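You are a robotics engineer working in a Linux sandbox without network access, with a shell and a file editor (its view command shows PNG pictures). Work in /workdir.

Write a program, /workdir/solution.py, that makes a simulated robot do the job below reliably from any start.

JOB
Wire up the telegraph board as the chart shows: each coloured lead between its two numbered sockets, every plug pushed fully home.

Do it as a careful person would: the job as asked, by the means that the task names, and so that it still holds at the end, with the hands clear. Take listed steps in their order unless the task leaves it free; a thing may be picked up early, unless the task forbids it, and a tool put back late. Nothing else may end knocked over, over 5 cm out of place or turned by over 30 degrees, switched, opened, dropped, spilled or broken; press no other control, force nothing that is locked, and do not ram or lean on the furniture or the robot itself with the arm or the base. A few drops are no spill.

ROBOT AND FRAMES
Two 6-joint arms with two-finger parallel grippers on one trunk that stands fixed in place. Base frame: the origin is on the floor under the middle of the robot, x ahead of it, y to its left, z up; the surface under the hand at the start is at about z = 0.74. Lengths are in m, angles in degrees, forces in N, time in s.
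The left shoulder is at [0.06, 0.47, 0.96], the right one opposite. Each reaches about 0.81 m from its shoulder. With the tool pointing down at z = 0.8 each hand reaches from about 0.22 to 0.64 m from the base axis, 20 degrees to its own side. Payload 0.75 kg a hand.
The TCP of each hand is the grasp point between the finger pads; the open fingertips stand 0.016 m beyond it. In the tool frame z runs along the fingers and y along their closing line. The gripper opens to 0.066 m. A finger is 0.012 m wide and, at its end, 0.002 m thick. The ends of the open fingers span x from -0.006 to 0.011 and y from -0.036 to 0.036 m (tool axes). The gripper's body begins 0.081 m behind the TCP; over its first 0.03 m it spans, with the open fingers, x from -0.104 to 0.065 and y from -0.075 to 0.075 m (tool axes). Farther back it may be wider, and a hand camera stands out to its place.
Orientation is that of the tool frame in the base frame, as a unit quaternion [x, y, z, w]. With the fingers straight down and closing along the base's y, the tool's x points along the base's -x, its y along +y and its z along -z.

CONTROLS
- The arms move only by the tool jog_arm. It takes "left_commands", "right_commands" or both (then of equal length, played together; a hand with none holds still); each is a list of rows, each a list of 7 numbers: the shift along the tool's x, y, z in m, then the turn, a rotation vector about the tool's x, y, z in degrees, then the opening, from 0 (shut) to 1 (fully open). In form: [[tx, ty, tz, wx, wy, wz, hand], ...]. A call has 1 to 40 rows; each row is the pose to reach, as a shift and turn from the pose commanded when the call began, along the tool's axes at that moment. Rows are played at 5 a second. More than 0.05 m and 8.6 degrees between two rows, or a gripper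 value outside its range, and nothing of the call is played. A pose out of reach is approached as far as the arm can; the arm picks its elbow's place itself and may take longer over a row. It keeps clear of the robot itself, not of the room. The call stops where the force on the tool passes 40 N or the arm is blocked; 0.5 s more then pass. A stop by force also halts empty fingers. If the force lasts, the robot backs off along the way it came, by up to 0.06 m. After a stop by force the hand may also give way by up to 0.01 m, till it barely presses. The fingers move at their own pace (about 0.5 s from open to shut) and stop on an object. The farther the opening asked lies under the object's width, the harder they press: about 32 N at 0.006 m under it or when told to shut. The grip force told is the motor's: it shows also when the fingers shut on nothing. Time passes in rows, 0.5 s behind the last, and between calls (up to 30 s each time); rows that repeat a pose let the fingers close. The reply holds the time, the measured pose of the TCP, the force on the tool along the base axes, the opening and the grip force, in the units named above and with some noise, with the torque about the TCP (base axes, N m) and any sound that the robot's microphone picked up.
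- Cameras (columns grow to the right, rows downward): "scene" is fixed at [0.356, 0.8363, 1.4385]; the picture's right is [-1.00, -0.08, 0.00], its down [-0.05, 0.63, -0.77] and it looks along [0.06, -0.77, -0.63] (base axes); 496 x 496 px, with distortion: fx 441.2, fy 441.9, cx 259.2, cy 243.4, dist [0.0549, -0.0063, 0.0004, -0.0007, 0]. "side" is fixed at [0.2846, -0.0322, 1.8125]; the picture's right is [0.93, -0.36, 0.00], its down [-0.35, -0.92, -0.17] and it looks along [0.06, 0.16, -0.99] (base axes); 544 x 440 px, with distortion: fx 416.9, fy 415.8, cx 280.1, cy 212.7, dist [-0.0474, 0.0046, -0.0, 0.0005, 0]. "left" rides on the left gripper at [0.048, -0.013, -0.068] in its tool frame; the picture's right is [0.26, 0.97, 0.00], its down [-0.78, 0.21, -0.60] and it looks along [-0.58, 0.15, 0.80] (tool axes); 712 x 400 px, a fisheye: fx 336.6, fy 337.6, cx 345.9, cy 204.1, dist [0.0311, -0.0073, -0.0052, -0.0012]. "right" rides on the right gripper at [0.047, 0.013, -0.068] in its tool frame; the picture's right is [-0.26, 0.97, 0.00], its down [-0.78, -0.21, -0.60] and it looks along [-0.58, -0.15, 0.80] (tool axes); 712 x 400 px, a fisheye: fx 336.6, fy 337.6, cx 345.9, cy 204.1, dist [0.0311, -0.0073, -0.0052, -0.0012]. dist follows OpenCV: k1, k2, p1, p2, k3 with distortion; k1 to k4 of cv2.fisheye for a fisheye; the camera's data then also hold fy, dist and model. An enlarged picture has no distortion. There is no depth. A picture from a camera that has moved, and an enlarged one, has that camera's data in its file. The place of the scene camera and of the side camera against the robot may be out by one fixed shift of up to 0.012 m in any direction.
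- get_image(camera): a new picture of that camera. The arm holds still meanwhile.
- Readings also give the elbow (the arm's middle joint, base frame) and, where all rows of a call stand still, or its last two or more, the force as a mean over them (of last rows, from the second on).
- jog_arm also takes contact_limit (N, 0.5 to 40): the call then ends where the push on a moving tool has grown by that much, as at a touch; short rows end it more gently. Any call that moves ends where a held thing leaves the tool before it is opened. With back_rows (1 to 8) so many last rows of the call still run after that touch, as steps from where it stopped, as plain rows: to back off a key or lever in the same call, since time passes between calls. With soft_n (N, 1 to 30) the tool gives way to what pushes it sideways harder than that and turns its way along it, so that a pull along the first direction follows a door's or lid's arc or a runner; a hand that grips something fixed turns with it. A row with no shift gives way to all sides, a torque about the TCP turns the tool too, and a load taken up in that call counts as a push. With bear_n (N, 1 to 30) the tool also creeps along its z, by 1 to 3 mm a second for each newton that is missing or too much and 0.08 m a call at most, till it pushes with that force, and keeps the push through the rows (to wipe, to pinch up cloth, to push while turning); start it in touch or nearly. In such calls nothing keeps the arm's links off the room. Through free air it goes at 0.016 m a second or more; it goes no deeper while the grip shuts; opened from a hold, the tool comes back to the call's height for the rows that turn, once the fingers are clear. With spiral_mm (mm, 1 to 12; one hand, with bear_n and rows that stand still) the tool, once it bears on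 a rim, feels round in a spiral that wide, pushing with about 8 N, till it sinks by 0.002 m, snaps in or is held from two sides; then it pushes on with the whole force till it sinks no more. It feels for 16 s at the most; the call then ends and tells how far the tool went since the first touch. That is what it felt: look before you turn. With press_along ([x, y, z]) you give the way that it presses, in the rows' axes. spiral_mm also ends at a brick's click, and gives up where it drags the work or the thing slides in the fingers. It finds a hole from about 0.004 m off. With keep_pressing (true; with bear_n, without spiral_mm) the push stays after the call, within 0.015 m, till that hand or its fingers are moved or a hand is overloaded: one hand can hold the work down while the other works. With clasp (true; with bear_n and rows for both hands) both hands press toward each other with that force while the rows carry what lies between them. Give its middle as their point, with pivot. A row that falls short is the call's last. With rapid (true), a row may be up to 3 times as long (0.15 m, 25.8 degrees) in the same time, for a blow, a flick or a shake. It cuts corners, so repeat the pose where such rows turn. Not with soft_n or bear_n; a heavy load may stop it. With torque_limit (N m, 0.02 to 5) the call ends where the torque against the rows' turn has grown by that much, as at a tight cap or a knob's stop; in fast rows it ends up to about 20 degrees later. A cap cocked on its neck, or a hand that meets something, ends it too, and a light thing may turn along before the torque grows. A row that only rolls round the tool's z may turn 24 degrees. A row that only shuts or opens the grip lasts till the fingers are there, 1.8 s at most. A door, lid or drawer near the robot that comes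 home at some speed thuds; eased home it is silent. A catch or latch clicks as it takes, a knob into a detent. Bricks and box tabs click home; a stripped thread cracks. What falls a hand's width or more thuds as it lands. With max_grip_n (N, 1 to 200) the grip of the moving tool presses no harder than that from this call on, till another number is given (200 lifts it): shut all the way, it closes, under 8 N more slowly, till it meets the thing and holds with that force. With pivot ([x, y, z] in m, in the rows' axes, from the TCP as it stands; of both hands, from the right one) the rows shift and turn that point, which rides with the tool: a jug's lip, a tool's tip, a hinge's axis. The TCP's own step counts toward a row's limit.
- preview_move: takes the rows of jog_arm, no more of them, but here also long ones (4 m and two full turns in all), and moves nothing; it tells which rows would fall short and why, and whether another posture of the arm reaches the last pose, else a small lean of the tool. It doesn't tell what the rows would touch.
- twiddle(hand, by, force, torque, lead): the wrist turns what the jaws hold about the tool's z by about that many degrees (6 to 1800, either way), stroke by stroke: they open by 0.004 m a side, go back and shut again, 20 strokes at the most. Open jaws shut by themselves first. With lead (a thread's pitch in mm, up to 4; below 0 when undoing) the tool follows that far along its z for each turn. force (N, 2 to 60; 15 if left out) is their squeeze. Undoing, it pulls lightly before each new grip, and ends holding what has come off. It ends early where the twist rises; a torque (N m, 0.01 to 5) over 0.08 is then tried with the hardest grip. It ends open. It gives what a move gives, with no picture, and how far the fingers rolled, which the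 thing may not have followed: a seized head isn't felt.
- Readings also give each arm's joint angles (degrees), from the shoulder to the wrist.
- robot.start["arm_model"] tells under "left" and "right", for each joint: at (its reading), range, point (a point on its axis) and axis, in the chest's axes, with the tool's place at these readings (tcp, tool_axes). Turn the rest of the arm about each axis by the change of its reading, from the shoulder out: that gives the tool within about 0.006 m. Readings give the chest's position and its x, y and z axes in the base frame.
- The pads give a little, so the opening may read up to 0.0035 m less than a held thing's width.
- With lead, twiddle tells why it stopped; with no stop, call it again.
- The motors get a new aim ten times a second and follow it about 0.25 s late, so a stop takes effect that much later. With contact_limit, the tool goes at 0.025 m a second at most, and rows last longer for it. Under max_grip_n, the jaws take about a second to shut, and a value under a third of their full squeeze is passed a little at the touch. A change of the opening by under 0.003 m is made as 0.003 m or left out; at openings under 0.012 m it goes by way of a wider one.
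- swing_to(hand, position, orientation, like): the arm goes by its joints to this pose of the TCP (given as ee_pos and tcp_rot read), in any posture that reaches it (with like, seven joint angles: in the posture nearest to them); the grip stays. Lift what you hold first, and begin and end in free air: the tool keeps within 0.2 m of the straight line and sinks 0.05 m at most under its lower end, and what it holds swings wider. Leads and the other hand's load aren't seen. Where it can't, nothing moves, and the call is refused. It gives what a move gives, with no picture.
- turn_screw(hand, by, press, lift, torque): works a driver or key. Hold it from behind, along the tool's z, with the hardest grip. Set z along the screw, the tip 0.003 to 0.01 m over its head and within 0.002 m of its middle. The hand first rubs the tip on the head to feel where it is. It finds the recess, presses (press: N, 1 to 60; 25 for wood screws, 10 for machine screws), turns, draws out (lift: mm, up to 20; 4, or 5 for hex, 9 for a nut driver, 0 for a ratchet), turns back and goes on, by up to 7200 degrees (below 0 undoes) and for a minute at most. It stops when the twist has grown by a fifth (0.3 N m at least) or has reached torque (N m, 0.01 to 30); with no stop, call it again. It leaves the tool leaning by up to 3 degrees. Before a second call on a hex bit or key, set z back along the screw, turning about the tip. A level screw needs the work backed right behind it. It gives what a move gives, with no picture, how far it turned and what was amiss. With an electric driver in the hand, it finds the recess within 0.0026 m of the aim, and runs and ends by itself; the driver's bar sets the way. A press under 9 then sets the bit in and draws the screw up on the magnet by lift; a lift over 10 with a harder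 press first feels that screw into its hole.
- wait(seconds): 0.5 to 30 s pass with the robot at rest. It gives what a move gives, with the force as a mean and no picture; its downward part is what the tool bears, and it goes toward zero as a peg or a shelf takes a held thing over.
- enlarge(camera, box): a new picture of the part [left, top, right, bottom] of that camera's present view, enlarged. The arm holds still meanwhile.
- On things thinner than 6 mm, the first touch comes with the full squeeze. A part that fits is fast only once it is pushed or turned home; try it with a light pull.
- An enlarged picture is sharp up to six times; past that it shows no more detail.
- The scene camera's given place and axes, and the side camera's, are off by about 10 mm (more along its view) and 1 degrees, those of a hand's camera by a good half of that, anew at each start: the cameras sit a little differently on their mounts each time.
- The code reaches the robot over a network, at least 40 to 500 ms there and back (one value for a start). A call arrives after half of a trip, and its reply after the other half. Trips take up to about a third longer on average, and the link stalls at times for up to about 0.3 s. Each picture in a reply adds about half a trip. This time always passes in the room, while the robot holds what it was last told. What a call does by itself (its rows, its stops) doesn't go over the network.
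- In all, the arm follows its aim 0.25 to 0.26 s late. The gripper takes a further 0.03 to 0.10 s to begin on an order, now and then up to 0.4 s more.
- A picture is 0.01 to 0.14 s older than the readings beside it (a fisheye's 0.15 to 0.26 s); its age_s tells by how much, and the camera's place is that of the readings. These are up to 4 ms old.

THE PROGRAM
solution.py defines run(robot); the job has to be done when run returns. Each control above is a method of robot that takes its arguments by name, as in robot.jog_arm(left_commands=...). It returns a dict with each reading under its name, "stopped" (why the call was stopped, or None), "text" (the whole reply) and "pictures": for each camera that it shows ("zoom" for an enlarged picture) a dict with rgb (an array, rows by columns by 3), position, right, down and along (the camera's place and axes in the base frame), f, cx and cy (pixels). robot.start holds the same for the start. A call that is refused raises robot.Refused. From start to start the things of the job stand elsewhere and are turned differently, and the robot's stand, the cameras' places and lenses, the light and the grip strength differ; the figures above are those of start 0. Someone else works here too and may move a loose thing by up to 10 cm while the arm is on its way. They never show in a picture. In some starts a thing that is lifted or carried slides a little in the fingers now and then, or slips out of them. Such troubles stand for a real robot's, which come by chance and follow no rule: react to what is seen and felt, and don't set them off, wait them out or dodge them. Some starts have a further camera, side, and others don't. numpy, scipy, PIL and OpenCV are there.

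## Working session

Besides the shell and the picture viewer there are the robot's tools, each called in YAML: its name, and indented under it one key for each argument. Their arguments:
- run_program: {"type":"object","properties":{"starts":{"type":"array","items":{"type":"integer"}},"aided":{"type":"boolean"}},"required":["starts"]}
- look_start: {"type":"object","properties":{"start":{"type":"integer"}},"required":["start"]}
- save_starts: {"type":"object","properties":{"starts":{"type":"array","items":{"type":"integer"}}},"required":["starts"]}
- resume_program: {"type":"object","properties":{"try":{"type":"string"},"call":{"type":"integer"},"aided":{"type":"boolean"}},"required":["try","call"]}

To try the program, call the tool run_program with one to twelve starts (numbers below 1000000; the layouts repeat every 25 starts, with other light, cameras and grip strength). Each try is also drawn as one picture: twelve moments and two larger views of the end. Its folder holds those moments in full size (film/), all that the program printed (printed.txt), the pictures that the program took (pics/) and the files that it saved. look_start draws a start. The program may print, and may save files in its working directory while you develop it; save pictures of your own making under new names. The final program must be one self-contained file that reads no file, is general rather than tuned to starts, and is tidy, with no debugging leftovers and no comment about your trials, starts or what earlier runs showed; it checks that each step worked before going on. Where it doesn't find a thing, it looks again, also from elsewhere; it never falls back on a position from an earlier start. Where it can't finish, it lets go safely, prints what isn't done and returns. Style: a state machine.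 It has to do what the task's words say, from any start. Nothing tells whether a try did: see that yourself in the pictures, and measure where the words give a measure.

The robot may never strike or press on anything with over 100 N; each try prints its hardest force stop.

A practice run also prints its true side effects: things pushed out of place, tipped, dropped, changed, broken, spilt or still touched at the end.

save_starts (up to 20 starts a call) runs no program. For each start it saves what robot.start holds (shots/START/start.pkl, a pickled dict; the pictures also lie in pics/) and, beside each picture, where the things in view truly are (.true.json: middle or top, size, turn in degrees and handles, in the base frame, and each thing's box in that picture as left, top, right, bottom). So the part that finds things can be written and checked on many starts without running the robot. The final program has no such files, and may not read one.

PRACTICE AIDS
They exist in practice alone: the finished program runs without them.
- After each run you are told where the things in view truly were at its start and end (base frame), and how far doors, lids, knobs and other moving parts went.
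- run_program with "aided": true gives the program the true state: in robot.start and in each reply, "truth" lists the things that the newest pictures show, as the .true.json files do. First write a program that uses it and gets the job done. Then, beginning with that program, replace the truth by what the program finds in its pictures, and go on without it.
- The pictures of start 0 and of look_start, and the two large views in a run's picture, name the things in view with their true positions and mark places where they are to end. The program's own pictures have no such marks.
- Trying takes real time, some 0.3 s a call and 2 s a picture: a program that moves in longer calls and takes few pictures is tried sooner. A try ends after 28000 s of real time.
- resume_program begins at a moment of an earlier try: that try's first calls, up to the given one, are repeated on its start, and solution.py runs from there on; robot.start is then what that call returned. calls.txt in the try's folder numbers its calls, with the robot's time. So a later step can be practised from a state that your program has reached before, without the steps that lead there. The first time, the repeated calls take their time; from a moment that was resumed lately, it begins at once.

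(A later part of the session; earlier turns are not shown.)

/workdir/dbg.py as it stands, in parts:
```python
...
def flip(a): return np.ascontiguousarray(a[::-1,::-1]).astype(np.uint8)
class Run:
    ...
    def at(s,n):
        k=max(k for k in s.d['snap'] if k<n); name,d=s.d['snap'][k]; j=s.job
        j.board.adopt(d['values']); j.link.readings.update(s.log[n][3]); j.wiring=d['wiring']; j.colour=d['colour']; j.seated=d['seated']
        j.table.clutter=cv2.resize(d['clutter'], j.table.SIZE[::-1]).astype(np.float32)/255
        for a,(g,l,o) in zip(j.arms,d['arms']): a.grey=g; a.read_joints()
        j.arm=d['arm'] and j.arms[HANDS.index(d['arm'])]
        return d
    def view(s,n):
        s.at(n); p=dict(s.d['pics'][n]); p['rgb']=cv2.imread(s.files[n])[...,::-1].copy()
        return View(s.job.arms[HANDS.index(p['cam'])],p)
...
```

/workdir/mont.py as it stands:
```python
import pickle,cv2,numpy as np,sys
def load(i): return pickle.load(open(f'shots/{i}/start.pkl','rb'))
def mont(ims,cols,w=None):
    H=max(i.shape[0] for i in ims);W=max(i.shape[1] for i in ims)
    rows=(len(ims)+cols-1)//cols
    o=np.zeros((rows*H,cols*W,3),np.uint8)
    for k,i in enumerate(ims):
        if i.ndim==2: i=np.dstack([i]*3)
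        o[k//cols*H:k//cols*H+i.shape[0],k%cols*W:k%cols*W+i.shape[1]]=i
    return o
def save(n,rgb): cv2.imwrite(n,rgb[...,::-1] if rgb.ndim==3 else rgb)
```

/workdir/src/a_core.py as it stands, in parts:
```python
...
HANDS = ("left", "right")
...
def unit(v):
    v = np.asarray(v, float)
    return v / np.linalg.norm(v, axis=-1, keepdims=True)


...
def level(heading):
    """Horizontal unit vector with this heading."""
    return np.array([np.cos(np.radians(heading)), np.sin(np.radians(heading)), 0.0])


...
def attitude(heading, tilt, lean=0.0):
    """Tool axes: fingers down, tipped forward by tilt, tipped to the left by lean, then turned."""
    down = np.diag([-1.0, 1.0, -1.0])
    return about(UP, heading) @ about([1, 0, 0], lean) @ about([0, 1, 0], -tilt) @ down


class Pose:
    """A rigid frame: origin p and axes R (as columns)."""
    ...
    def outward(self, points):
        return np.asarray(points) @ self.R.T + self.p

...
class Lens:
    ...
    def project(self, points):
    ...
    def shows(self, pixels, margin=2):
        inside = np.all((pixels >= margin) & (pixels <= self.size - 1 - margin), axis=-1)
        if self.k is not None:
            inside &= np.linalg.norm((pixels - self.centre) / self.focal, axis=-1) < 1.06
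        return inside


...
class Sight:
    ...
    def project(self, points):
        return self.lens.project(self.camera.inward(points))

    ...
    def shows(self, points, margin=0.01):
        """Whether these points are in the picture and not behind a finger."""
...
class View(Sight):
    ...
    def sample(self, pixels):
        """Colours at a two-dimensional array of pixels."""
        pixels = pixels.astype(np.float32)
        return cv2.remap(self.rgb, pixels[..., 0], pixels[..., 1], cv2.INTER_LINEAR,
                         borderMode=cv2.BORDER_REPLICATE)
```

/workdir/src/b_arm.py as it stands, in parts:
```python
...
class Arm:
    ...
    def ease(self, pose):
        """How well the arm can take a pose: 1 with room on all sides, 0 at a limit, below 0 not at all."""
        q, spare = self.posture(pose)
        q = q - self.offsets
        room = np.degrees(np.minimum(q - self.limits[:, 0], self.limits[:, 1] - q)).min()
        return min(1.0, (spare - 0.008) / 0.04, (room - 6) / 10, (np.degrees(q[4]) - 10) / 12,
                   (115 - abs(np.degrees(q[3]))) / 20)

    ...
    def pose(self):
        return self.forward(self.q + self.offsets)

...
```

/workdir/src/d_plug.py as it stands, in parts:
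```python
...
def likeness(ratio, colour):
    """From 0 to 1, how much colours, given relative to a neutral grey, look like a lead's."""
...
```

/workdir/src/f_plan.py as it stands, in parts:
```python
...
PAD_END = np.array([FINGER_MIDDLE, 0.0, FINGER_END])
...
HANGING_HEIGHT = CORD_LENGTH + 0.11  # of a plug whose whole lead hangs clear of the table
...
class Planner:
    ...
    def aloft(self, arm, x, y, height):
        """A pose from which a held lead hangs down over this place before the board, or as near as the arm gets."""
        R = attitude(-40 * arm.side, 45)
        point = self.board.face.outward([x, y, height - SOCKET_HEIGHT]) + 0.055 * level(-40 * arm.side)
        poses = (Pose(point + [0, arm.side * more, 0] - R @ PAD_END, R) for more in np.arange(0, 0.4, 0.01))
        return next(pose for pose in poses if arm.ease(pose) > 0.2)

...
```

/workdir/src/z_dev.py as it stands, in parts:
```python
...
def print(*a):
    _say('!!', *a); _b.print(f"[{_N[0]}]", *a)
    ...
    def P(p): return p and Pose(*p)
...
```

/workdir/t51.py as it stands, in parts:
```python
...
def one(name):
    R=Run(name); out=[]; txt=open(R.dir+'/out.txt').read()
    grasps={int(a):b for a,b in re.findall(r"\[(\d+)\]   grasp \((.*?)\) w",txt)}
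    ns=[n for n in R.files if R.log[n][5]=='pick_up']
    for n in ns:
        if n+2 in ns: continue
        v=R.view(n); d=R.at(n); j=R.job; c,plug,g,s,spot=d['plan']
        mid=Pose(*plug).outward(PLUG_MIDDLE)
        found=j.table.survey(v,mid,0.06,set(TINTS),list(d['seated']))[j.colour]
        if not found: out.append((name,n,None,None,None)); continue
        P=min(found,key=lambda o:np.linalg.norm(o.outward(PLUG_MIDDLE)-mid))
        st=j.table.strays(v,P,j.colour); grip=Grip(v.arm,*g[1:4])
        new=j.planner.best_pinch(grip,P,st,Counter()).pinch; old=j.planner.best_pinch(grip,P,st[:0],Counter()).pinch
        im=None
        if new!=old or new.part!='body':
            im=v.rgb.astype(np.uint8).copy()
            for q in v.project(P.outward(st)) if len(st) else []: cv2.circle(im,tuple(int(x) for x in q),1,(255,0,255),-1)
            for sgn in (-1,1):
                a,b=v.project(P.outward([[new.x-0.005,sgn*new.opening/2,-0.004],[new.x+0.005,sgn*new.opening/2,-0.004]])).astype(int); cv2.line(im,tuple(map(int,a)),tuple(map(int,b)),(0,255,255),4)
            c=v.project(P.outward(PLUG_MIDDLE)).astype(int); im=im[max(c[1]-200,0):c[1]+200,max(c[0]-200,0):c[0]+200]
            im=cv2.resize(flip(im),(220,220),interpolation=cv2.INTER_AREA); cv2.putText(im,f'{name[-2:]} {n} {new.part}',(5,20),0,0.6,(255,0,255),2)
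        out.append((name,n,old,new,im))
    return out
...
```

View /workdir/v/s.png

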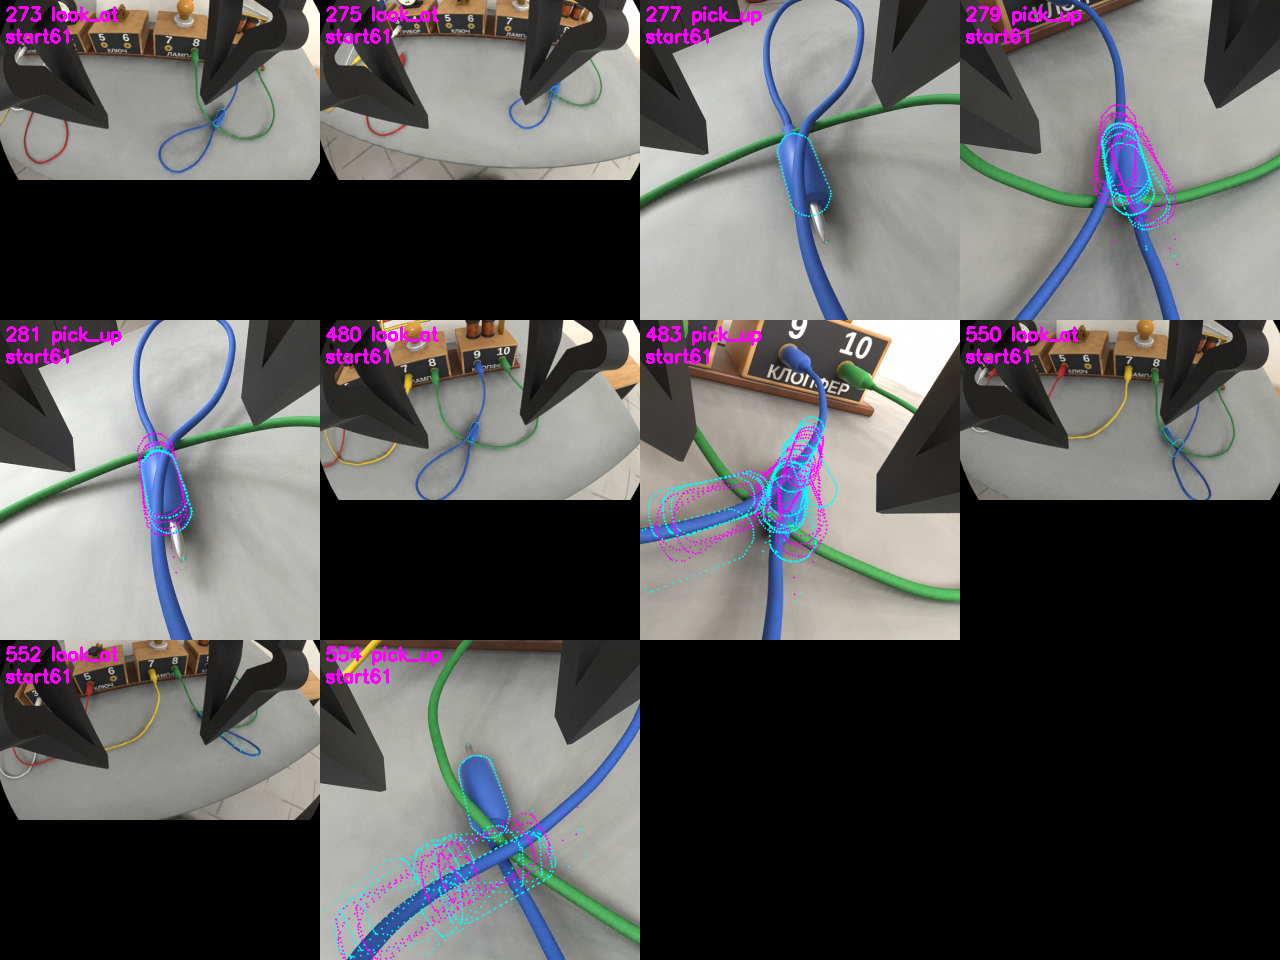

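```bash
cd /workdir && cat > t53.py <<'EOF'
from dbg import *
R=Run(sys.argv[1]); ims=[]
for a in sys.argv[2:]:
    if a.startswith('f'): f=sorted(glob.glob(R.dir+'/film/*.png'))[int(a[1:])]; im=cv2.imread(f)[...,::-1]; print(im.shape); im=cv2.resize(im,(int(im.shape[1]*420/im.shape[0]),420))
    else:
        n=int(a); im=cv2.imread(R.files[n])[...,::-1]; cam=R.d['pics'][n]['cam']
        im=flip(im) if cam in HANDS else im
        im=cv2.resize(im,(int(im.shape[1]*420/im.shape[0]),420))
    im=np.ascontiguousarray(im); cv2.putText(im,a,(5,20),0,0.6,(255,0,255),2); ims.append(im)
save('/workdir/v/s.png',mont(ims,3))
EOF
python3 - <<'EOF'
import pickle
d=pickle.load(open('/workdir/runs/030_start61/log.pkl','rb'))
print([(n,p['cam']) for n,p in d['pics'].items() if 230<n<275 or 520<n<551])
for k in (254,251,252,253,527,528):
    if k in d['snap']: print(k,d['snap'][k][0],d['snap'][k][1]['last']['blue'])
EOF
grep -h "^\[.*pick_up blue" runs/030_start{88,81,60,62}/out.txt runs/029_start{68,53,57,59}/out.txt | cut -c1-100
```

```text
[(232, 'right'), (234, 'right'), (236, 'right'), (245, 'right'), (250, 'scene'), (254, 'right'), (271, 'right'), (273, 'right'), (526, 'scene'), (530, 'right'), (548, 'right'), (550, 'right')]
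251 insert [array([ 0.41341509, -0.00135153,  0.74693987])]
527 insert [array([ 0.41341509, -0.00135153,  0.74693987])]
[236] pick_up blue r (28, -5, 0) [ 487. -275.  748.] h6 -> 9 cost 0.8
[276] pick_up blue r (22, 0, 0) [414. -83. 748.] h29 -> [374. -24. 748.] h-30 cost 0.7
[298] pick_up blue l (28, -5, 0) [380. -25. 748.] h18 -> 6 cost 1.1
[228] pick_up blue r (22, 0, 0) [ 437. -226.  745.] h-19 -> 9 cost 0.0
[251] pick_up blue r (22, 0, 0) [ 454. -170.  745.] h-20 -> [367.   6. 745.] h0 cost 0.5
[285] pick_up blue l (22, 0, 0) [367.  10. 745.] h0 -> 6 cost 0.0
[330] pick_up blue r (22, 0, 0) [387. -77. 745.] h-70 -> 9 cost 0.1
[231] pick_up blue r (22, -5, 0) [ 486. -180.  747.] h30 -> 9 cost 0.6
[233] pick_up blue r (28, 0, 0) [ 487. -179.  748.] h31 -> 9 cost 0.8
[281] pick_up blue r (22, 0, 0) [417. -70. 747.] h25 -> [370.  22. 748.] h0 cost 0.3
[302] pick_up blue l (22, 0, 0) [374.  22. 747.] h46 -> 6 cost 0.6
[207] pick_up blue r (22, 0, 0) [ 467. -166.  747.] h-9 -> 9 cost 0.0
[249] pick_up blue r (22, 0, 0) [409. -72. 747.] h5 -> [370.  24. 747.] h0 cost 0.3
[272] pick_up blue l (18, -10, 0) [391.  17. 747.] h66 -> 6 cost 2.2
[221] pick_up blue r (22, 0, 0) [ 455. -188.  746.] h-31 -> 9 cost 0.0
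[262] pick_up blue r (22, 0, 0) [ 425. -153.  747.] h-10 -> [367.  22. 747.] h0 cost 0.4
[286] pick_up blue l (22, 0, 0) [374.  20. 747.] h37 -> 6 cost 0.2
[241] pick_up blue r (22, 0, 0) [ 446. -274.  743.] h-22 -> 9 cost 0.0
[291] pick_up blue r (22, 0, 0) [ 352. -178.  743.] h81 -> [346.  37. 743.] h0 cost 1.0
[314] pick_up blue l (28, 0, 0) [349.  37. 743.] h42 -> 6 cost 0.2
[219] pick_up blue r (22, 0, 0) [ 394. -123.  744.] h15 -> 9 cost 0.0
[264] pick_up blue r (22, 0, 0) [378. -52. 744.] h51 -> [332.   8. 744.] h0 cost 0.1
[284] pick_up blue l (18, 0, 0) [334.   7. 744.] h51 -> 6 cost 0.4
[243] pick_up blue r (22, 0, 0) [ 421. -228.  744.] h-2 -> 9 cost 0.0
[283] pick_up blue r (22, 0, 0) [413. -55. 745.] h35 -> [373.  24. 745.] h0 cost 0.3
[301] pick_up blue l (22, -10, 0) [401.  11. 744.] h52 -> 6 cost 1.7
```

```bash
cd /workdir && python3 - <<'EOF'
from dbg import *
ims=[]
for name,ns in (('030_start61',(250,526)),('030_start60',None),('030_start62',None)):
    R=Run(name)
    if ns is None: ns=[n for n in R.files if R.d['pics'][n]['cam']=='scene' and R.at(n) and R.job.colour=='blue']
    for n in ns:
        im=cv2.imread(R.files[n])[...,::-1].copy(); im=cv2.resize(im[0:330,130:460],(495,495)); cv2.putText(im,f'{name[-2:]} {n}',(5,20),0,0.6,(255,0,255),2); ims.append(im)
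save('/workdir/v/s.png',mont(ims[:4],4))
EOF
```

```text
(no output)
```

View /workdir/v/s.png

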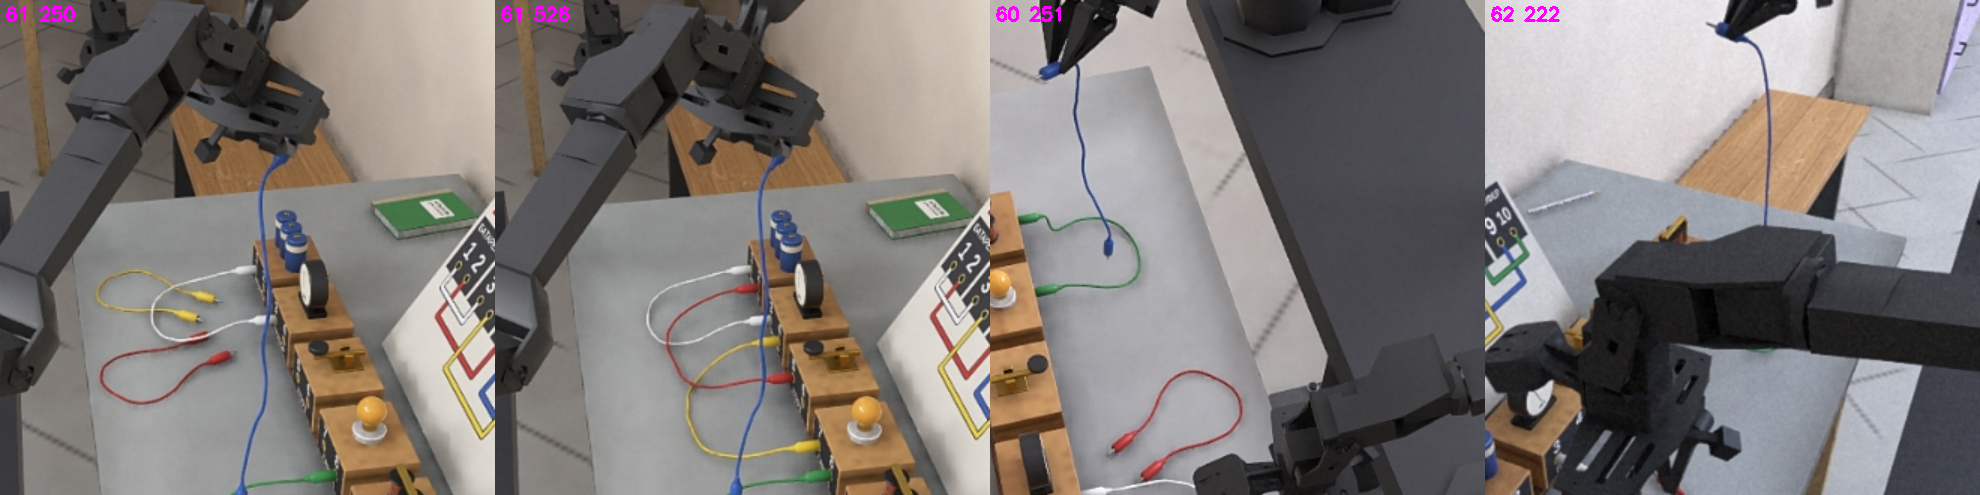

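```bash
cd /workdir && python3 - <<'EOF'
from dbg import *
R=Run('030_start61'); R.at(250); j=R.job
for n in range(246,253):
    R.at(n); print(n,R.log[n][5],1000*j.arm.pose.outward(PAD_END))
arm=j.arms[1]
for y in (-0.1,-0.15,-0.2):
    print(y+0.1,[ (1000*j.planner.aloft(arm,x,y,h).outward(PAD_END)).round().tolist() for x,h in ((-0.11,HANGING_HEIGHT),(-0.12,0.35),(-0.22,0.26))])
# reach at hanging height for various attitudes
for hd,tl in ((40,45),(50,60),(50,75),(50,90),(30,60),(60,60)):
    Rr=attitude(hd,tl)
    ys=[y for y in np.arange(-0.2,0.3,0.01) if arm.ease(Pose(np.array([0.43,y,1.18])+0.055*level(hd)-Rr@PAD_END,Rr))>0.2]
    print(hd,tl,round(max(ys),2))
EOF
```

```text
246 move [ 427.7 -230.6  938.5]
247 move [ 429.7 -180.7 1058.7]
248 move [ 431.  -180.2 1180.2]
249 move [ 469.9  -33.9 1182.3]
250 g [ 469.9  -33.9 1182.3]
251 move [363.1 -67.4 899.6]
252 move [ 464.6 -143.9  806.8]
0.0 [[471.0, -36.0, 1180.0], [461.0, 34.0, 1090.0], [361.0, 34.0, 1000.0]]
-0.04999999999999999 [[470.0, -36.0, 1180.0], [460.0, -16.0, 1090.0], [360.0, -16.0, 1000.0]]
-0.1 [[470.0, -66.0, 1180.0], [460.0, -66.0, 1090.0], [360.0, -66.0, 1000.0]]
40 45 -0.07
50 60 0.02
50 75 0.08Traceback (most recent call last):
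  File "<stdin>", line 12, in <module>
ValueError: max() iterable argument is empty
```

```bash
cd /workdir && cat > t54.py <<'EOF'
from dbg import *
rows={}
for name in ('030_start60','030_start62','029_start57'):
    R=Run(name)
    for n,notes in R.notes.items():
        if n not in R.files or R.log[n][5] not in ('pick_up',): continue
        x=max([x for x in notes if x[0] in('lying','between_pads')],key=lambda x:x[4],default=None)
        if not x or x[4]<0.93 or x[1]=='white': continue
        v=R.view(n); P=Pose(*x[3])
        for s in np.arange(-0.046,-0.029,0.001):
            c=P.outward([s,0,0]); side=unit(np.cross(c-v.camera.p,P.R[:,0]))
            r=np.arange(-0.008,0.008,0.00005); pts=c+r[:,None]*side
            if not v.shows(pts[::40]).all(): continue
            like=likeness(v.sample(v.project(pts)[None])[0]/v.arm.grey,x[1])>0.6
            if like.any(): rows.setdefault(round(1000*s),[]).append((like.sum()*0.025,1000*r[like].mean()))
for k in sorted(rows): a=np.array(rows[k]); print(k,len(a),np.percentile(a[:,0],[25,50,75]).round(2).tolist(),'off',np.percentile(np.abs(a[:,1]),[50,90]).round(2).tolist())
EOF
python3 t54.py
```

```text
-46 26 [1.73, 1.78, 1.78] off [0.94, 1.15]
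-45 25 [1.75, 1.75, 1.8] off [0.95, 1.15]
-44 25 [1.75, 1.78, 1.78] off [0.92, 1.09]
-43 26 [1.75, 1.78, 1.8] off [0.89, 1.0]
-42 26 [1.78, 1.78, 1.8] off [0.8, 0.91]
-41 26 [1.78, 1.8, 1.83] off [0.67, 0.77]
-40 26 [1.83, 1.84, 2.01] off [0.49, 0.59]
-39 27 [2.4, 2.45, 2.53] off [0.03, 0.11]
-38 27 [2.65, 2.7, 2.72] off [0.03, 0.09]
-37 27 [2.84, 2.88, 2.9] off [0.03, 0.1]
-36 27 [3.03, 3.05, 3.08] off [0.05, 0.15]
-35 27 [3.2, 3.25, 3.28] off [0.03, 0.16]
-34 27 [3.38, 3.42, 3.45] off [0.03, 0.08]
-33 28 [3.57, 3.6, 3.66] off [0.04, 0.1]
-32 28 [3.87, 3.92, 4.16] off [0.05, 0.11]
-31 28 [4.42, 4.48, 4.7] off [0.05, 0.16]
-30 28 [4.89, 4.98, 5.08] off [0.05, 0.14]
```

```bash
cd /workdir && ls && wc -l src/*.py && cat mk.sh ed.py && cat src/a_core.py src/b_arm.py
```

```text
base.py
data.py
dbg.py
dbg2.py
e1.py
e2.py
e3.py
e4.py
ed.py
ends.py
gp.py
kin0.py
mk.sh
mont.py
old
pf.py
pics
plot.py
runs
sc.py
sheet.py
shots
sm.py
solution.py
src
st.py
start0
t1.py
t10.py
t11.py
t12.py
t13.py
t14.py
t15.py
t16.py
t17.py
t18.py
t19.py
t2.py
t20.py
t21.py
t22.py
t23.py
t24.py
t25.py
t26.py
t27.py
t28.py
t29.py
t3.py
t30.py
t31.py
t32.py
t33.py
t34.py
t4.py
t40.py
t41.npy
t41.py
t42.py
t43.py
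t44.py
t45.py
t46.py
t47.py
t48.py
t49.py
t5.py
t50.py
t51.py
t52.py
t53.py
t54.py
t6.py
t7.py
t8.py
t9.py
tr.py
v
vis0.py
  220 src/a_core.py
  229 src/b_arm.py
  181 src/c_board.py
  257 src/d_plug.py
   45 src/e_chart.py
  211 src/f_plan.py
  575 src/g_job.py
  115 src/z_dev.py
 1833 total
cd /workdir; (cat src/[a-w]_*.py; echo; echo "_DEV = dict($1)"; cat src/z_dev.py) > solution.py; python3 -c "import ast;ast.parse(open('solution.py').read())"
def sub(path, old, new):
    path='/workdir/src/'+path; s=open(path).read(); assert s.count(old)==1,(path,old,s.count(old)); open(path,'w').write(s.replace(old,new))
def between(path, a, b, new):
    path='/workdir/src/'+path; s=open(path).read(); i=s.index(a); k=s.index(b,i); open(path,'w').write(s[:i]+new+s[k:])
A,B,C,D,F,G,Z='a_core.py b_arm.py c_board.py d_plug.py f_plan.py g_job.py z_dev.py'.split()
"""Wire up the telegraph board as its chart shows.

Both arms first calibrate themselves on the board's sockets. The chart is then read, and the
plugs are found, picked up, measured in the fingers and pushed home one by one. A plug that only
the other arm can reach is first laid down between the two. Every step is checked in a picture.

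Lengths are in metres; angles are in degrees, except joint angles, which are in radians.
"""
import itertools
from collections import Counter, namedtuple

import cv2
import numpy as np
from scipy import ndimage
from scipy.optimize import least_squares
from scipy.spatial import ConvexHull
from scipy.spatial.transform import Rotation

HANDS = ("left", "right")
ZERO, UP = np.zeros(3), np.array([0.0, 0.0, 1.0])
TABLE_Z = 0.74


class Trouble(Exception):
    """A step did not work out; the state machine decides what follows."""


# ---------------------------------------------------------------- geometry

def unit(v):
    v = np.asarray(v, float)
    return v / np.linalg.norm(v, axis=-1, keepdims=True)


def capped(v, length):
    return v * min(1.0, length / (np.linalg.norm(v) + 1e-12))


def ramp(value, low, high):
    """0 up to low, 1 from high on."""
    return np.clip((value - low) / (high - low), 0, 1)


def patch(xs, ys, z=0.0):
    """A level grid of points."""
    return np.stack(np.meshgrid(xs, ys, z), -1)[:, :, 0]


def peak_offset(before, peak, after):
    """Where the top of the parabola through three neighbouring values lies."""
    return np.clip(0.5 * (before - after) / (before - 2 * peak + after - 1e-9), -0.5, 0.5)


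def spin(vector):
    """Rotation matrix of a rotation vector in radians."""
    return cv2.Rodrigues(np.asarray(vector, float))[0]


def spin_of(matrix):
    return Rotation.from_matrix(matrix).as_rotvec()


def about(axis, degrees):
    return spin(unit(axis) * np.radians(degrees))


def level(heading):
    """Horizontal unit vector with this heading."""
    return np.array([np.cos(np.radians(heading)), np.sin(np.radians(heading)), 0.0])


def heading_of(v):
    return np.degrees(np.arctan2(v[1], v[0]))


def angle_between(a, b):
    return np.degrees(np.arccos(np.clip(unit(a) @ unit(b), -1, 1)))


def turn_about(axis, a, b):
    """The turn about an axis, in radians, that takes a to b's side of it."""
    a, b = a - axis * (axis @ a), b - axis * (axis @ b)
    return np.arctan2(axis @ np.cross(a, b), a @ b)


def attitude(heading, tilt, lean=0.0):
    """Tool axes: fingers down, tipped forward by tilt, tipped to the left by lean, then turned."""
    down = np.diag([-1.0, 1.0, -1.0])
    return about(UP, heading) @ about([1, 0, 0], lean) @ about([0, 1, 0], -tilt) @ down


class Pose:
    """A rigid frame: origin p and axes R (as columns)."""

    def __init__(self, p, R):
        self.p, self.R = np.array(p, float), np.array(R, float)

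    def __matmul__(self, other):
        return Pose(self.p + self.R @ other.p, self.R @ other.R)

    def inverse(self):
        return Pose(-self.R.T @ self.p, self.R.T)

    def outward(self, points):
        return np.asarray(points) @ self.R.T + self.p

    def inward(self, points):
        return (np.asarray(points) - self.p) @ self.R

    def shifted(self, shift):
        return Pose(self.p + shift, self.R)

    def angle_to(self, other):
        return np.degrees(np.linalg.norm(spin_of(self.R.T @ other.R)))

    def toward(self, other, part):
        return Pose(self.p + part * (other.p - self.p),
                    self.R @ spin(part * spin_of(self.R.T @ other.R)))


# ---------------------------------------------------------------- the gripper's shape

# A finger in the tool's axes, with y counted outward from the face of its pad.
FULL_OPENING = 0.066
FINGER_MIDDLE, FINGER_END = 0.0037, 0.0158
FINGERTIP = np.array([(x, y, FINGER_END) for x in (-0.0016, 0.009) for y in (0, 0.002)])
FINGER_ROOT = np.array([(-0.0239, 0.0057, -0.0542), (-0.0239, 0.027, -0.0542),
                        (0.0207, 0.0057, -0.0434), (0.0207, 0.0248, -0.0434)])
KNUCKLE = np.array([(0.0172 + 0.0099 * np.cos(a), y, -0.0494 + 0.0099 * np.sin(a))
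                    for a in np.radians(range(0, 360, 30)) for y in (0.0054, 0.0268)])
CARRIAGE = np.array(list(itertools.product((-0.0239, 0.0114), (0.0057, 0.04), (-0.051, -0.074))))
FINGER_PARTS = (np.vstack([FINGERTIP, FINGER_ROOT]), KNUCKLE, CARRIAGE)
FINGER_EDGES = np.vstack([np.linspace(a, b, count + 2)[1:-1] for a, b, count in (
    ((-0.01386, 0.003, -0.0242), (-0.0016, 0, FINGER_END), 12),
    ((-0.0016, 0, FINGER_END), (0.00905, 0, FINGER_END), 6),
    ((0.00822, 0.0019, FINGER_END), (0.01482, 0.0134, -0.0142), 12))])
FINGER_HULL = np.vstack([*np.linspace(FINGERTIP, FINGER_ROOT, 7), KNUCKLE[::3], CARRIAGE])
BODY_HULL = np.array([*itertools.product((-0.104, -0.08, -0.06), (-0.025, 0.025), (-0.081, -0.12)),
                      *itertools.product((-0.035, 0, 0.035), (-0.075, 0.075), (-0.081, -0.11)),
                      *itertools.product((0.04, 0.07), (-0.035, 0.035), (-0.055, -0.1))])


def both_fingers(points, width):
    moved = points + [0, width / 2, 0]
    return np.vstack([moved, moved * [1, -1, 1]])


# ---------------------------------------------------------------- pictures

class Lens:
    """Projection of a fisheye picture or of an enlarged, undistorted one."""

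    def __init__(self, data):
        self.k = np.array(data["dist"]) if data.get("model") == "fisheye" else None
        self.focal = np.array([data["f"], data.get("fy", data["f"])])
        self.centre = np.array([data["cx"], data["cy"]]) - (0 if self.k is None else 0.5)
        self.size = np.array(data["rgb"].shape[1::-1])

    def project(self, points):
        if self.k is None:
            scale = 1 / np.maximum(points[..., 2], 1e-4)
        else:
            r = np.hypot(points[..., 0], points[..., 1]) + 1e-12
            angle = np.minimum(np.arctan2(r, points[..., 2]), 1.35)
            scale = angle * np.polyval([*self.k[::-1], 1], angle * angle) / r
        return points[..., :2] * scale[..., None] * self.focal + self.centre

    def shows(self, pixels, margin=2):
        inside = np.all((pixels >= margin) & (pixels <= self.size - 1 - margin), axis=-1)
        if self.k is not None:
            inside &= np.linalg.norm((pixels - self.centre) / self.focal, axis=-1) < 1.06
        return inside


def camera_pose(data):
    u, _, vt = np.linalg.svd(np.stack([data["right"], data["down"], data["along"]], 1))
    return Pose(data["position"], u @ vt)


class Sight:
    """What a hand's camera can see with the tool at a pose."""

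    def __init__(self, arm, tool, lens):
        self.arm, self.tool, self.lens, self.width = arm, tool, lens, arm.width
        self.camera = tool @ arm.mount

    def project(self, points):
        return self.lens.project(self.camera.inward(points))

    def behind(self, corners, points, margin):
        """Whether a convex body covers these points, to within an angle in radians."""
        planes = ConvexHull(np.vstack([self.camera.p, corners]) - self.camera.p).equations
        normals = planes[np.abs(planes[:, 3]) < 1e-9, :3]
        return (unit(points - self.camera.p) @ normals.T < margin).all(-1)

    def shows(self, points, margin=0.01):
        """Whether these points are in the picture and not behind a finger."""
        seen = self.lens.shows(self.project(points), 4)
        y = self.tool.inward(points)[..., 1]
        for side in (-1, 1):
            across_pad = (side * self.arm.mount.p[1] > self.width / 2) | (side * y > self.width / 2 + 0.0015)
            for part in FINGER_PARTS:
                corners = self.tool.outward((part + [0, self.width / 2, 0]) * [1, side, 1])
                seen &= ~(across_pad & self.behind(corners, points, margin))
        return seen


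class View(Sight):
    """A hand camera's picture, with the arm's joint angles when it was taken."""

    def __init__(self, arm, data):
        self.q = arm.solve(camera_pose(data) @ arm.nominal_mount.inverse(), arm.q)
        self.rgb = data["rgb"].astype(np.float32)
        super().__init__(arm, arm.forward(self.q + arm.offsets), Lens(data))

    def sample(self, pixels):
        """Colours at a two-dimensional array of pixels."""
        pixels = pixels.astype(np.float32)
        return cv2.remap(self.rgb, pixels[..., 0], pixels[..., 1], cv2.INTER_LINEAR,
                         borderMode=cv2.BORDER_REPLICATE)


# ---------------------------------------------------------------- arms

class Link:
    """The connection to the robot, with the newest value of each reading."""

    def __init__(self, robot):
        self.robot, self.readings = robot, dict(robot.start)
        self.sounds = Counter()

    def call(self, name, **arguments):
        try:
            reply = getattr(self.robot, name)(**arguments)
        except self.robot.Refused as refusal:
            raise Trouble(f"{name} was refused: {refusal}")
        self.readings.update(reply)
        self.sounds.update(sound for sound in ("snap", "pop") if sound in (reply.get("heard") or ""))
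        return reply


class Arm:
    """One arm. Poses are true ones: the readings corrected by the calibrated joint offsets."""

    JOINTS = [0, 1, 3, 4, 5, 6]
    SLACK = np.radians([0.1, 0.6, 0.35, 0, 0, 0])  # half of each large joint's dead band
    STIFFNESS = np.array([85, 350, 300, 60, 135, 20])  # N m per radian
    MOST_LEAD = np.radians(6)  # a joint that stays farther behind its command counts as blocked
    MOST_FORCE = 33  # N, safely under the robot's own stop

    def __init__(self, link, hand):
        self.link, self.hand = link, hand
        self.side = 1.0 if hand == "left" else -1.0
        start = link.robot.start
        model = start["arm_model"][hand]
        chest = Pose(start["chest position"], np.transpose(start["chest axes"]))
        self.axes = unit(np.array(model["axis"])[self.JOINTS]) @ chest.R.T
        self.points = chest.outward(np.array(model["point"])[self.JOINTS])
        self.rest = np.radians(model["at"])[self.JOINTS]
        self.limits = np.radians(model["range"])[self.JOINTS]
        u, _, vt = np.linalg.svd(np.transpose(model["tool_axes"]))
        self.rest_tool = chest @ Pose(model["tcp"], u @ vt)
        picture = start["pictures"][hand]
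        self.nominal_mount = self.rest_tool.inverse() @ camera_pose(picture)
        self.lens = Lens(picture)
        self.grey = np.full(3, 140.0)  # the table's colour as this arm's camera shows it
        self.mount = self.nominal_mount
        self.offsets = np.zeros(6)
        self.q = self.rest.copy()
        self.lead = np.zeros(6)  # how far each joint's command is ahead of the joint
        self.opening = min(1.0, self.width / FULL_OPENING)

    # kinematics

    def chain(self, q):
        """The tool's pose, and each joint's axis and a point on it."""
        frame, axes, points = Pose(np.zeros(3), np.eye(3)), [], []
        for axis, point, turn in zip(self.axes, self.points, q - self.rest):
            axes.append(frame.R @ axis)
            points.append(frame.outward(point))
            R = spin(axis * turn)
            frame = frame @ Pose(point - R @ point, R)
        return frame @ self.rest_tool, np.array(axes), np.array(points)

    def forward(self, q):
        return self.chain(q)[0]

    def jacobian(self, q):
        tool, axes, points = self.chain(q)
        return tool, np.vstack([np.cross(axes, tool.p - points).T, axes.T])

    def solve(self, pose, q):
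        """Joint angles for a pose, from a nearby posture on."""
        for _ in range(40):
            tool, J = self.jacobian(q)
            miss = np.r_[pose.p - tool.p, spin_of(pose.R @ tool.R.T)]
            if np.abs(miss).max() < 1e-6:
                break
            step = np.linalg.solve(J.T @ J + 1e-6 * np.eye(6), J.T @ miss)
            q = q + step * min(1.0, 0.3 / np.abs(step).max())
        return q

    def posture(self, pose):
        """Joint angles for a pose, elbow up and wrist bent down, and the reach left to spare."""
        shoulder, elbow, wrist = self.points[[1, 2, 4]]
        upper, fore = np.linalg.norm(elbow - shoulder), np.linalg.norm(wrist - elbow)

        def triangle(centre):
            v = centre - shoulder
            d = np.linalg.norm(v)
            bend, lift = np.arccos(np.clip([(d * d - upper ** 2 - fore ** 2) / (2 * upper * fore),
                                            (d * d + upper ** 2 - fore ** 2) / (2 * upper * d)], -1, 1))
            return v, bend, lift + np.arcsin(v[2] / d)

        v0, bend0, lift0 = triangle(wrist)
        v, bend, lift = triangle(pose.outward(self.rest_tool.inward(wrist)))
        turns = [turn_about(self.axes[0], v0, v), lift0 - lift, bend - bend0]
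        R = spin(self.axes[0] * turns[0]) @ spin(self.axes[1] * turns[1]) @ spin(self.axes[2] * turns[2])
        z0, z = self.rest_tool.R[:, 2], R.T @ pose.R[:, 2]
        turns += [turn_about(self.axes[3], z0, z),
                  np.radians(angle_between(wrist - elbow, z) - angle_between(wrist - elbow, z0))]
        R = R @ spin(self.axes[3] * turns[3]) @ spin(self.axes[4] * turns[4])
        turns.append(turn_about(self.axes[5], self.rest_tool.R[:, 0], R.T @ pose.R[:, 0]))
        distance = np.linalg.norm(v)
        return (self.rest + turns + np.pi) % (2 * np.pi) - np.pi, min(upper + fore - distance, distance - 0.2)

    def ease(self, pose):
        """How well the arm can take a pose: 1 with room on all sides, 0 at a limit, below 0 not at all."""
        q, spare = self.posture(pose)
        q = q - self.offsets
        room = np.degrees(np.minimum(q - self.limits[:, 0], self.limits[:, 1] - q)).min()
        return min(1.0, (spare - 0.008) / 0.04, (room - 6) / 10, (np.degrees(q[4]) - 10) / 12,
                   (115 - abs(np.degrees(q[3]))) / 20)

    # readings

    def reading(self, name):
        return self.link.readings[f"{self.hand}_{name}"]

    @property
    def width(self):
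        return self.reading("width")

    @property
    def force(self):
        """The force that the tool exerts, with the joints' friction in it."""
        return -np.array(self.reading("ft_force"))

    @property
    def pose(self):
        return self.forward(self.q + self.offsets)

    def read_joints(self):
        read = Pose(self.reading("ee_pos"), Rotation.from_quat(self.reading("tcp_rot")).as_matrix())
        self.q = self.solve(read, np.radians(self.reading("joint angles"))[self.JOINTS])

    def look(self):
        return View(self, self.link.call("get_image", camera=self.hand)["pictures"][self.hand])

    def look_closely(self, point, span):
        """An enlarged picture of about span metres around a point."""
        seen = (self.pose @ self.mount).inward(point)
        half = np.clip(0.5 * span / np.linalg.norm(seen) * self.lens.focal[0], 50, 190)
        middle = np.clip(self.lens.project(seen), half, self.lens.size - half)
        box = [int(v) for v in np.r_[middle - half, middle + half]]
        return View(self, self.link.call("enlarge", camera=self.hand, box=box)["pictures"]["zoom"])

    # motion

    def play(self, commands, pause=0):
        """Command these joint angles one after the other. Raises Trouble if the arm is stopped."""
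        start = self.forward(self.q + self.lead)
        path = [start]
        for pose in map(self.forward, commands):
            count = int(max(np.linalg.norm(pose.p - path[-1].p) / 0.048, path[-1].angle_to(pose) / 8.2)) + 1
            path += [path[-1].toward(pose, (k + 1) / count) for k in range(count)]
        path = path[1:] + path[-1:] * pause
        while path:
            part, path = path[:40], path[40:]
            rows = [[*map(float, start.inward(pose.p)),
                     *map(float, np.degrees(spin_of(start.R.T @ pose.R))), self.opening] for pose in part]
            reply = self.link.call("jog_arm", **{f"{self.hand}_commands": rows})
            self.read_joints()
            if reply["stopped"] or "out of reach" in reply["text"]:
                self.lead = np.zeros(6)
                raise Trouble(f"the {self.hand} arm did not get there: {reply['stopped'] or 'out of reach'}")
            start = part[-1]
        self.lead = commands[-1] - self.q

    def move(self, *poses, step=0.035, pause=0):
        """Go through these poses in free air, on straight lines where the wrist allows it."""
        q, here, lead, commands = self.q + self.offsets, self.pose, self.lead, []
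        for pose in poses:
            if self.ease(pose) < -0.1:
                raise Trouble(f"a pose is out of the {self.hand} arm's reach")
            goal = self.posture(pose)[0]
            count = int(max(np.linalg.norm(pose.p - here.p) / step, here.angle_to(pose) / 6,
                            np.degrees(np.abs(goal - q).max()) / 9)) + 1
            parts = np.arange(1, count + 1) / count
            path = [self.posture(here.toward(pose, part))[0] for part in parts]
            if (np.abs(np.diff([q] + path, axis=0)).max() > np.radians(16)
                    or min(p[4] for p in path) < np.radians(8)):
                parts = np.arange(1, 2 * count + 1) / (2 * count)
                path = [self.posture(Pose(here.toward(pose, part).p, self.forward(q + part * (goal - q)).R))[0]
                        for part in parts]
            for point in path:
                lead = np.clip(lead + 2 * (point - q), -self.SLACK, self.SLACK)
                commands.append(point - self.offsets + lead)
                q = point
            here = pose
        self.play(commands, pause)
        self.lead = lead

    def settle(self, pose, tolerance):
        """Make up for what the soft joints have left of a move."""
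        for _ in range(3):
            if np.linalg.norm(pose.p - self.pose.p) > tolerance:
                self.play([self.posture(pose)[0] - self.offsets + self.lead], pause=1)

    def nudge(self, point, shift=ZERO, turn=ZERO, load=ZERO):
        """Shift a point that rides with the tool, turn the tool about it, and add to the force at it.

        What a joint cannot keep up of the force is given as a short shove.
        """
        q = self.q + self.offsets
        tool, J = self.jacobian(q)
        R = spin(turn) @ tool.R
        motion = self.solve(Pose(tool.outward(point) + shift - R @ point, R), q) - q
        strain = J.T @ np.r_[load, np.cross(tool.R @ point, load)] / self.STIFFNESS
        lead = self.lead + motion + strain
        shove = [self.q + lead] * 2 if np.abs(lead).max() > self.MOST_LEAD else []
        self.play([*shove, self.q + np.clip(lead, -self.MOST_LEAD, self.MOST_LEAD)])

    def creep(self, point, goal, way, step, turn=ZERO):
        """One step along a way, steering a point that rides with the tool onto the line to a goal."""
        miss = goal - self.pose.outward(point)
        self.nudge(point, step * way + 0.65 * capped(miss - way * (way @ miss), 0.005), turn)

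    def press(self, point, force, turn=ZERO):
        """Bring the force at a point that rides with the tool nearer to this one."""
        self.nudge(point, turn=turn, load=0.75 * capped(capped(force, self.MOST_FORCE) - self.force, 11))

    def relax(self):
        """Stop pressing on whatever the hand touches."""
        self.play([self.q + np.clip(self.lead, -self.SLACK, self.SLACK)])

    def set_fingers(self, width):
        self.opening = width / FULL_OPENING
        self.play([self.q + self.lead], pause=2)
```

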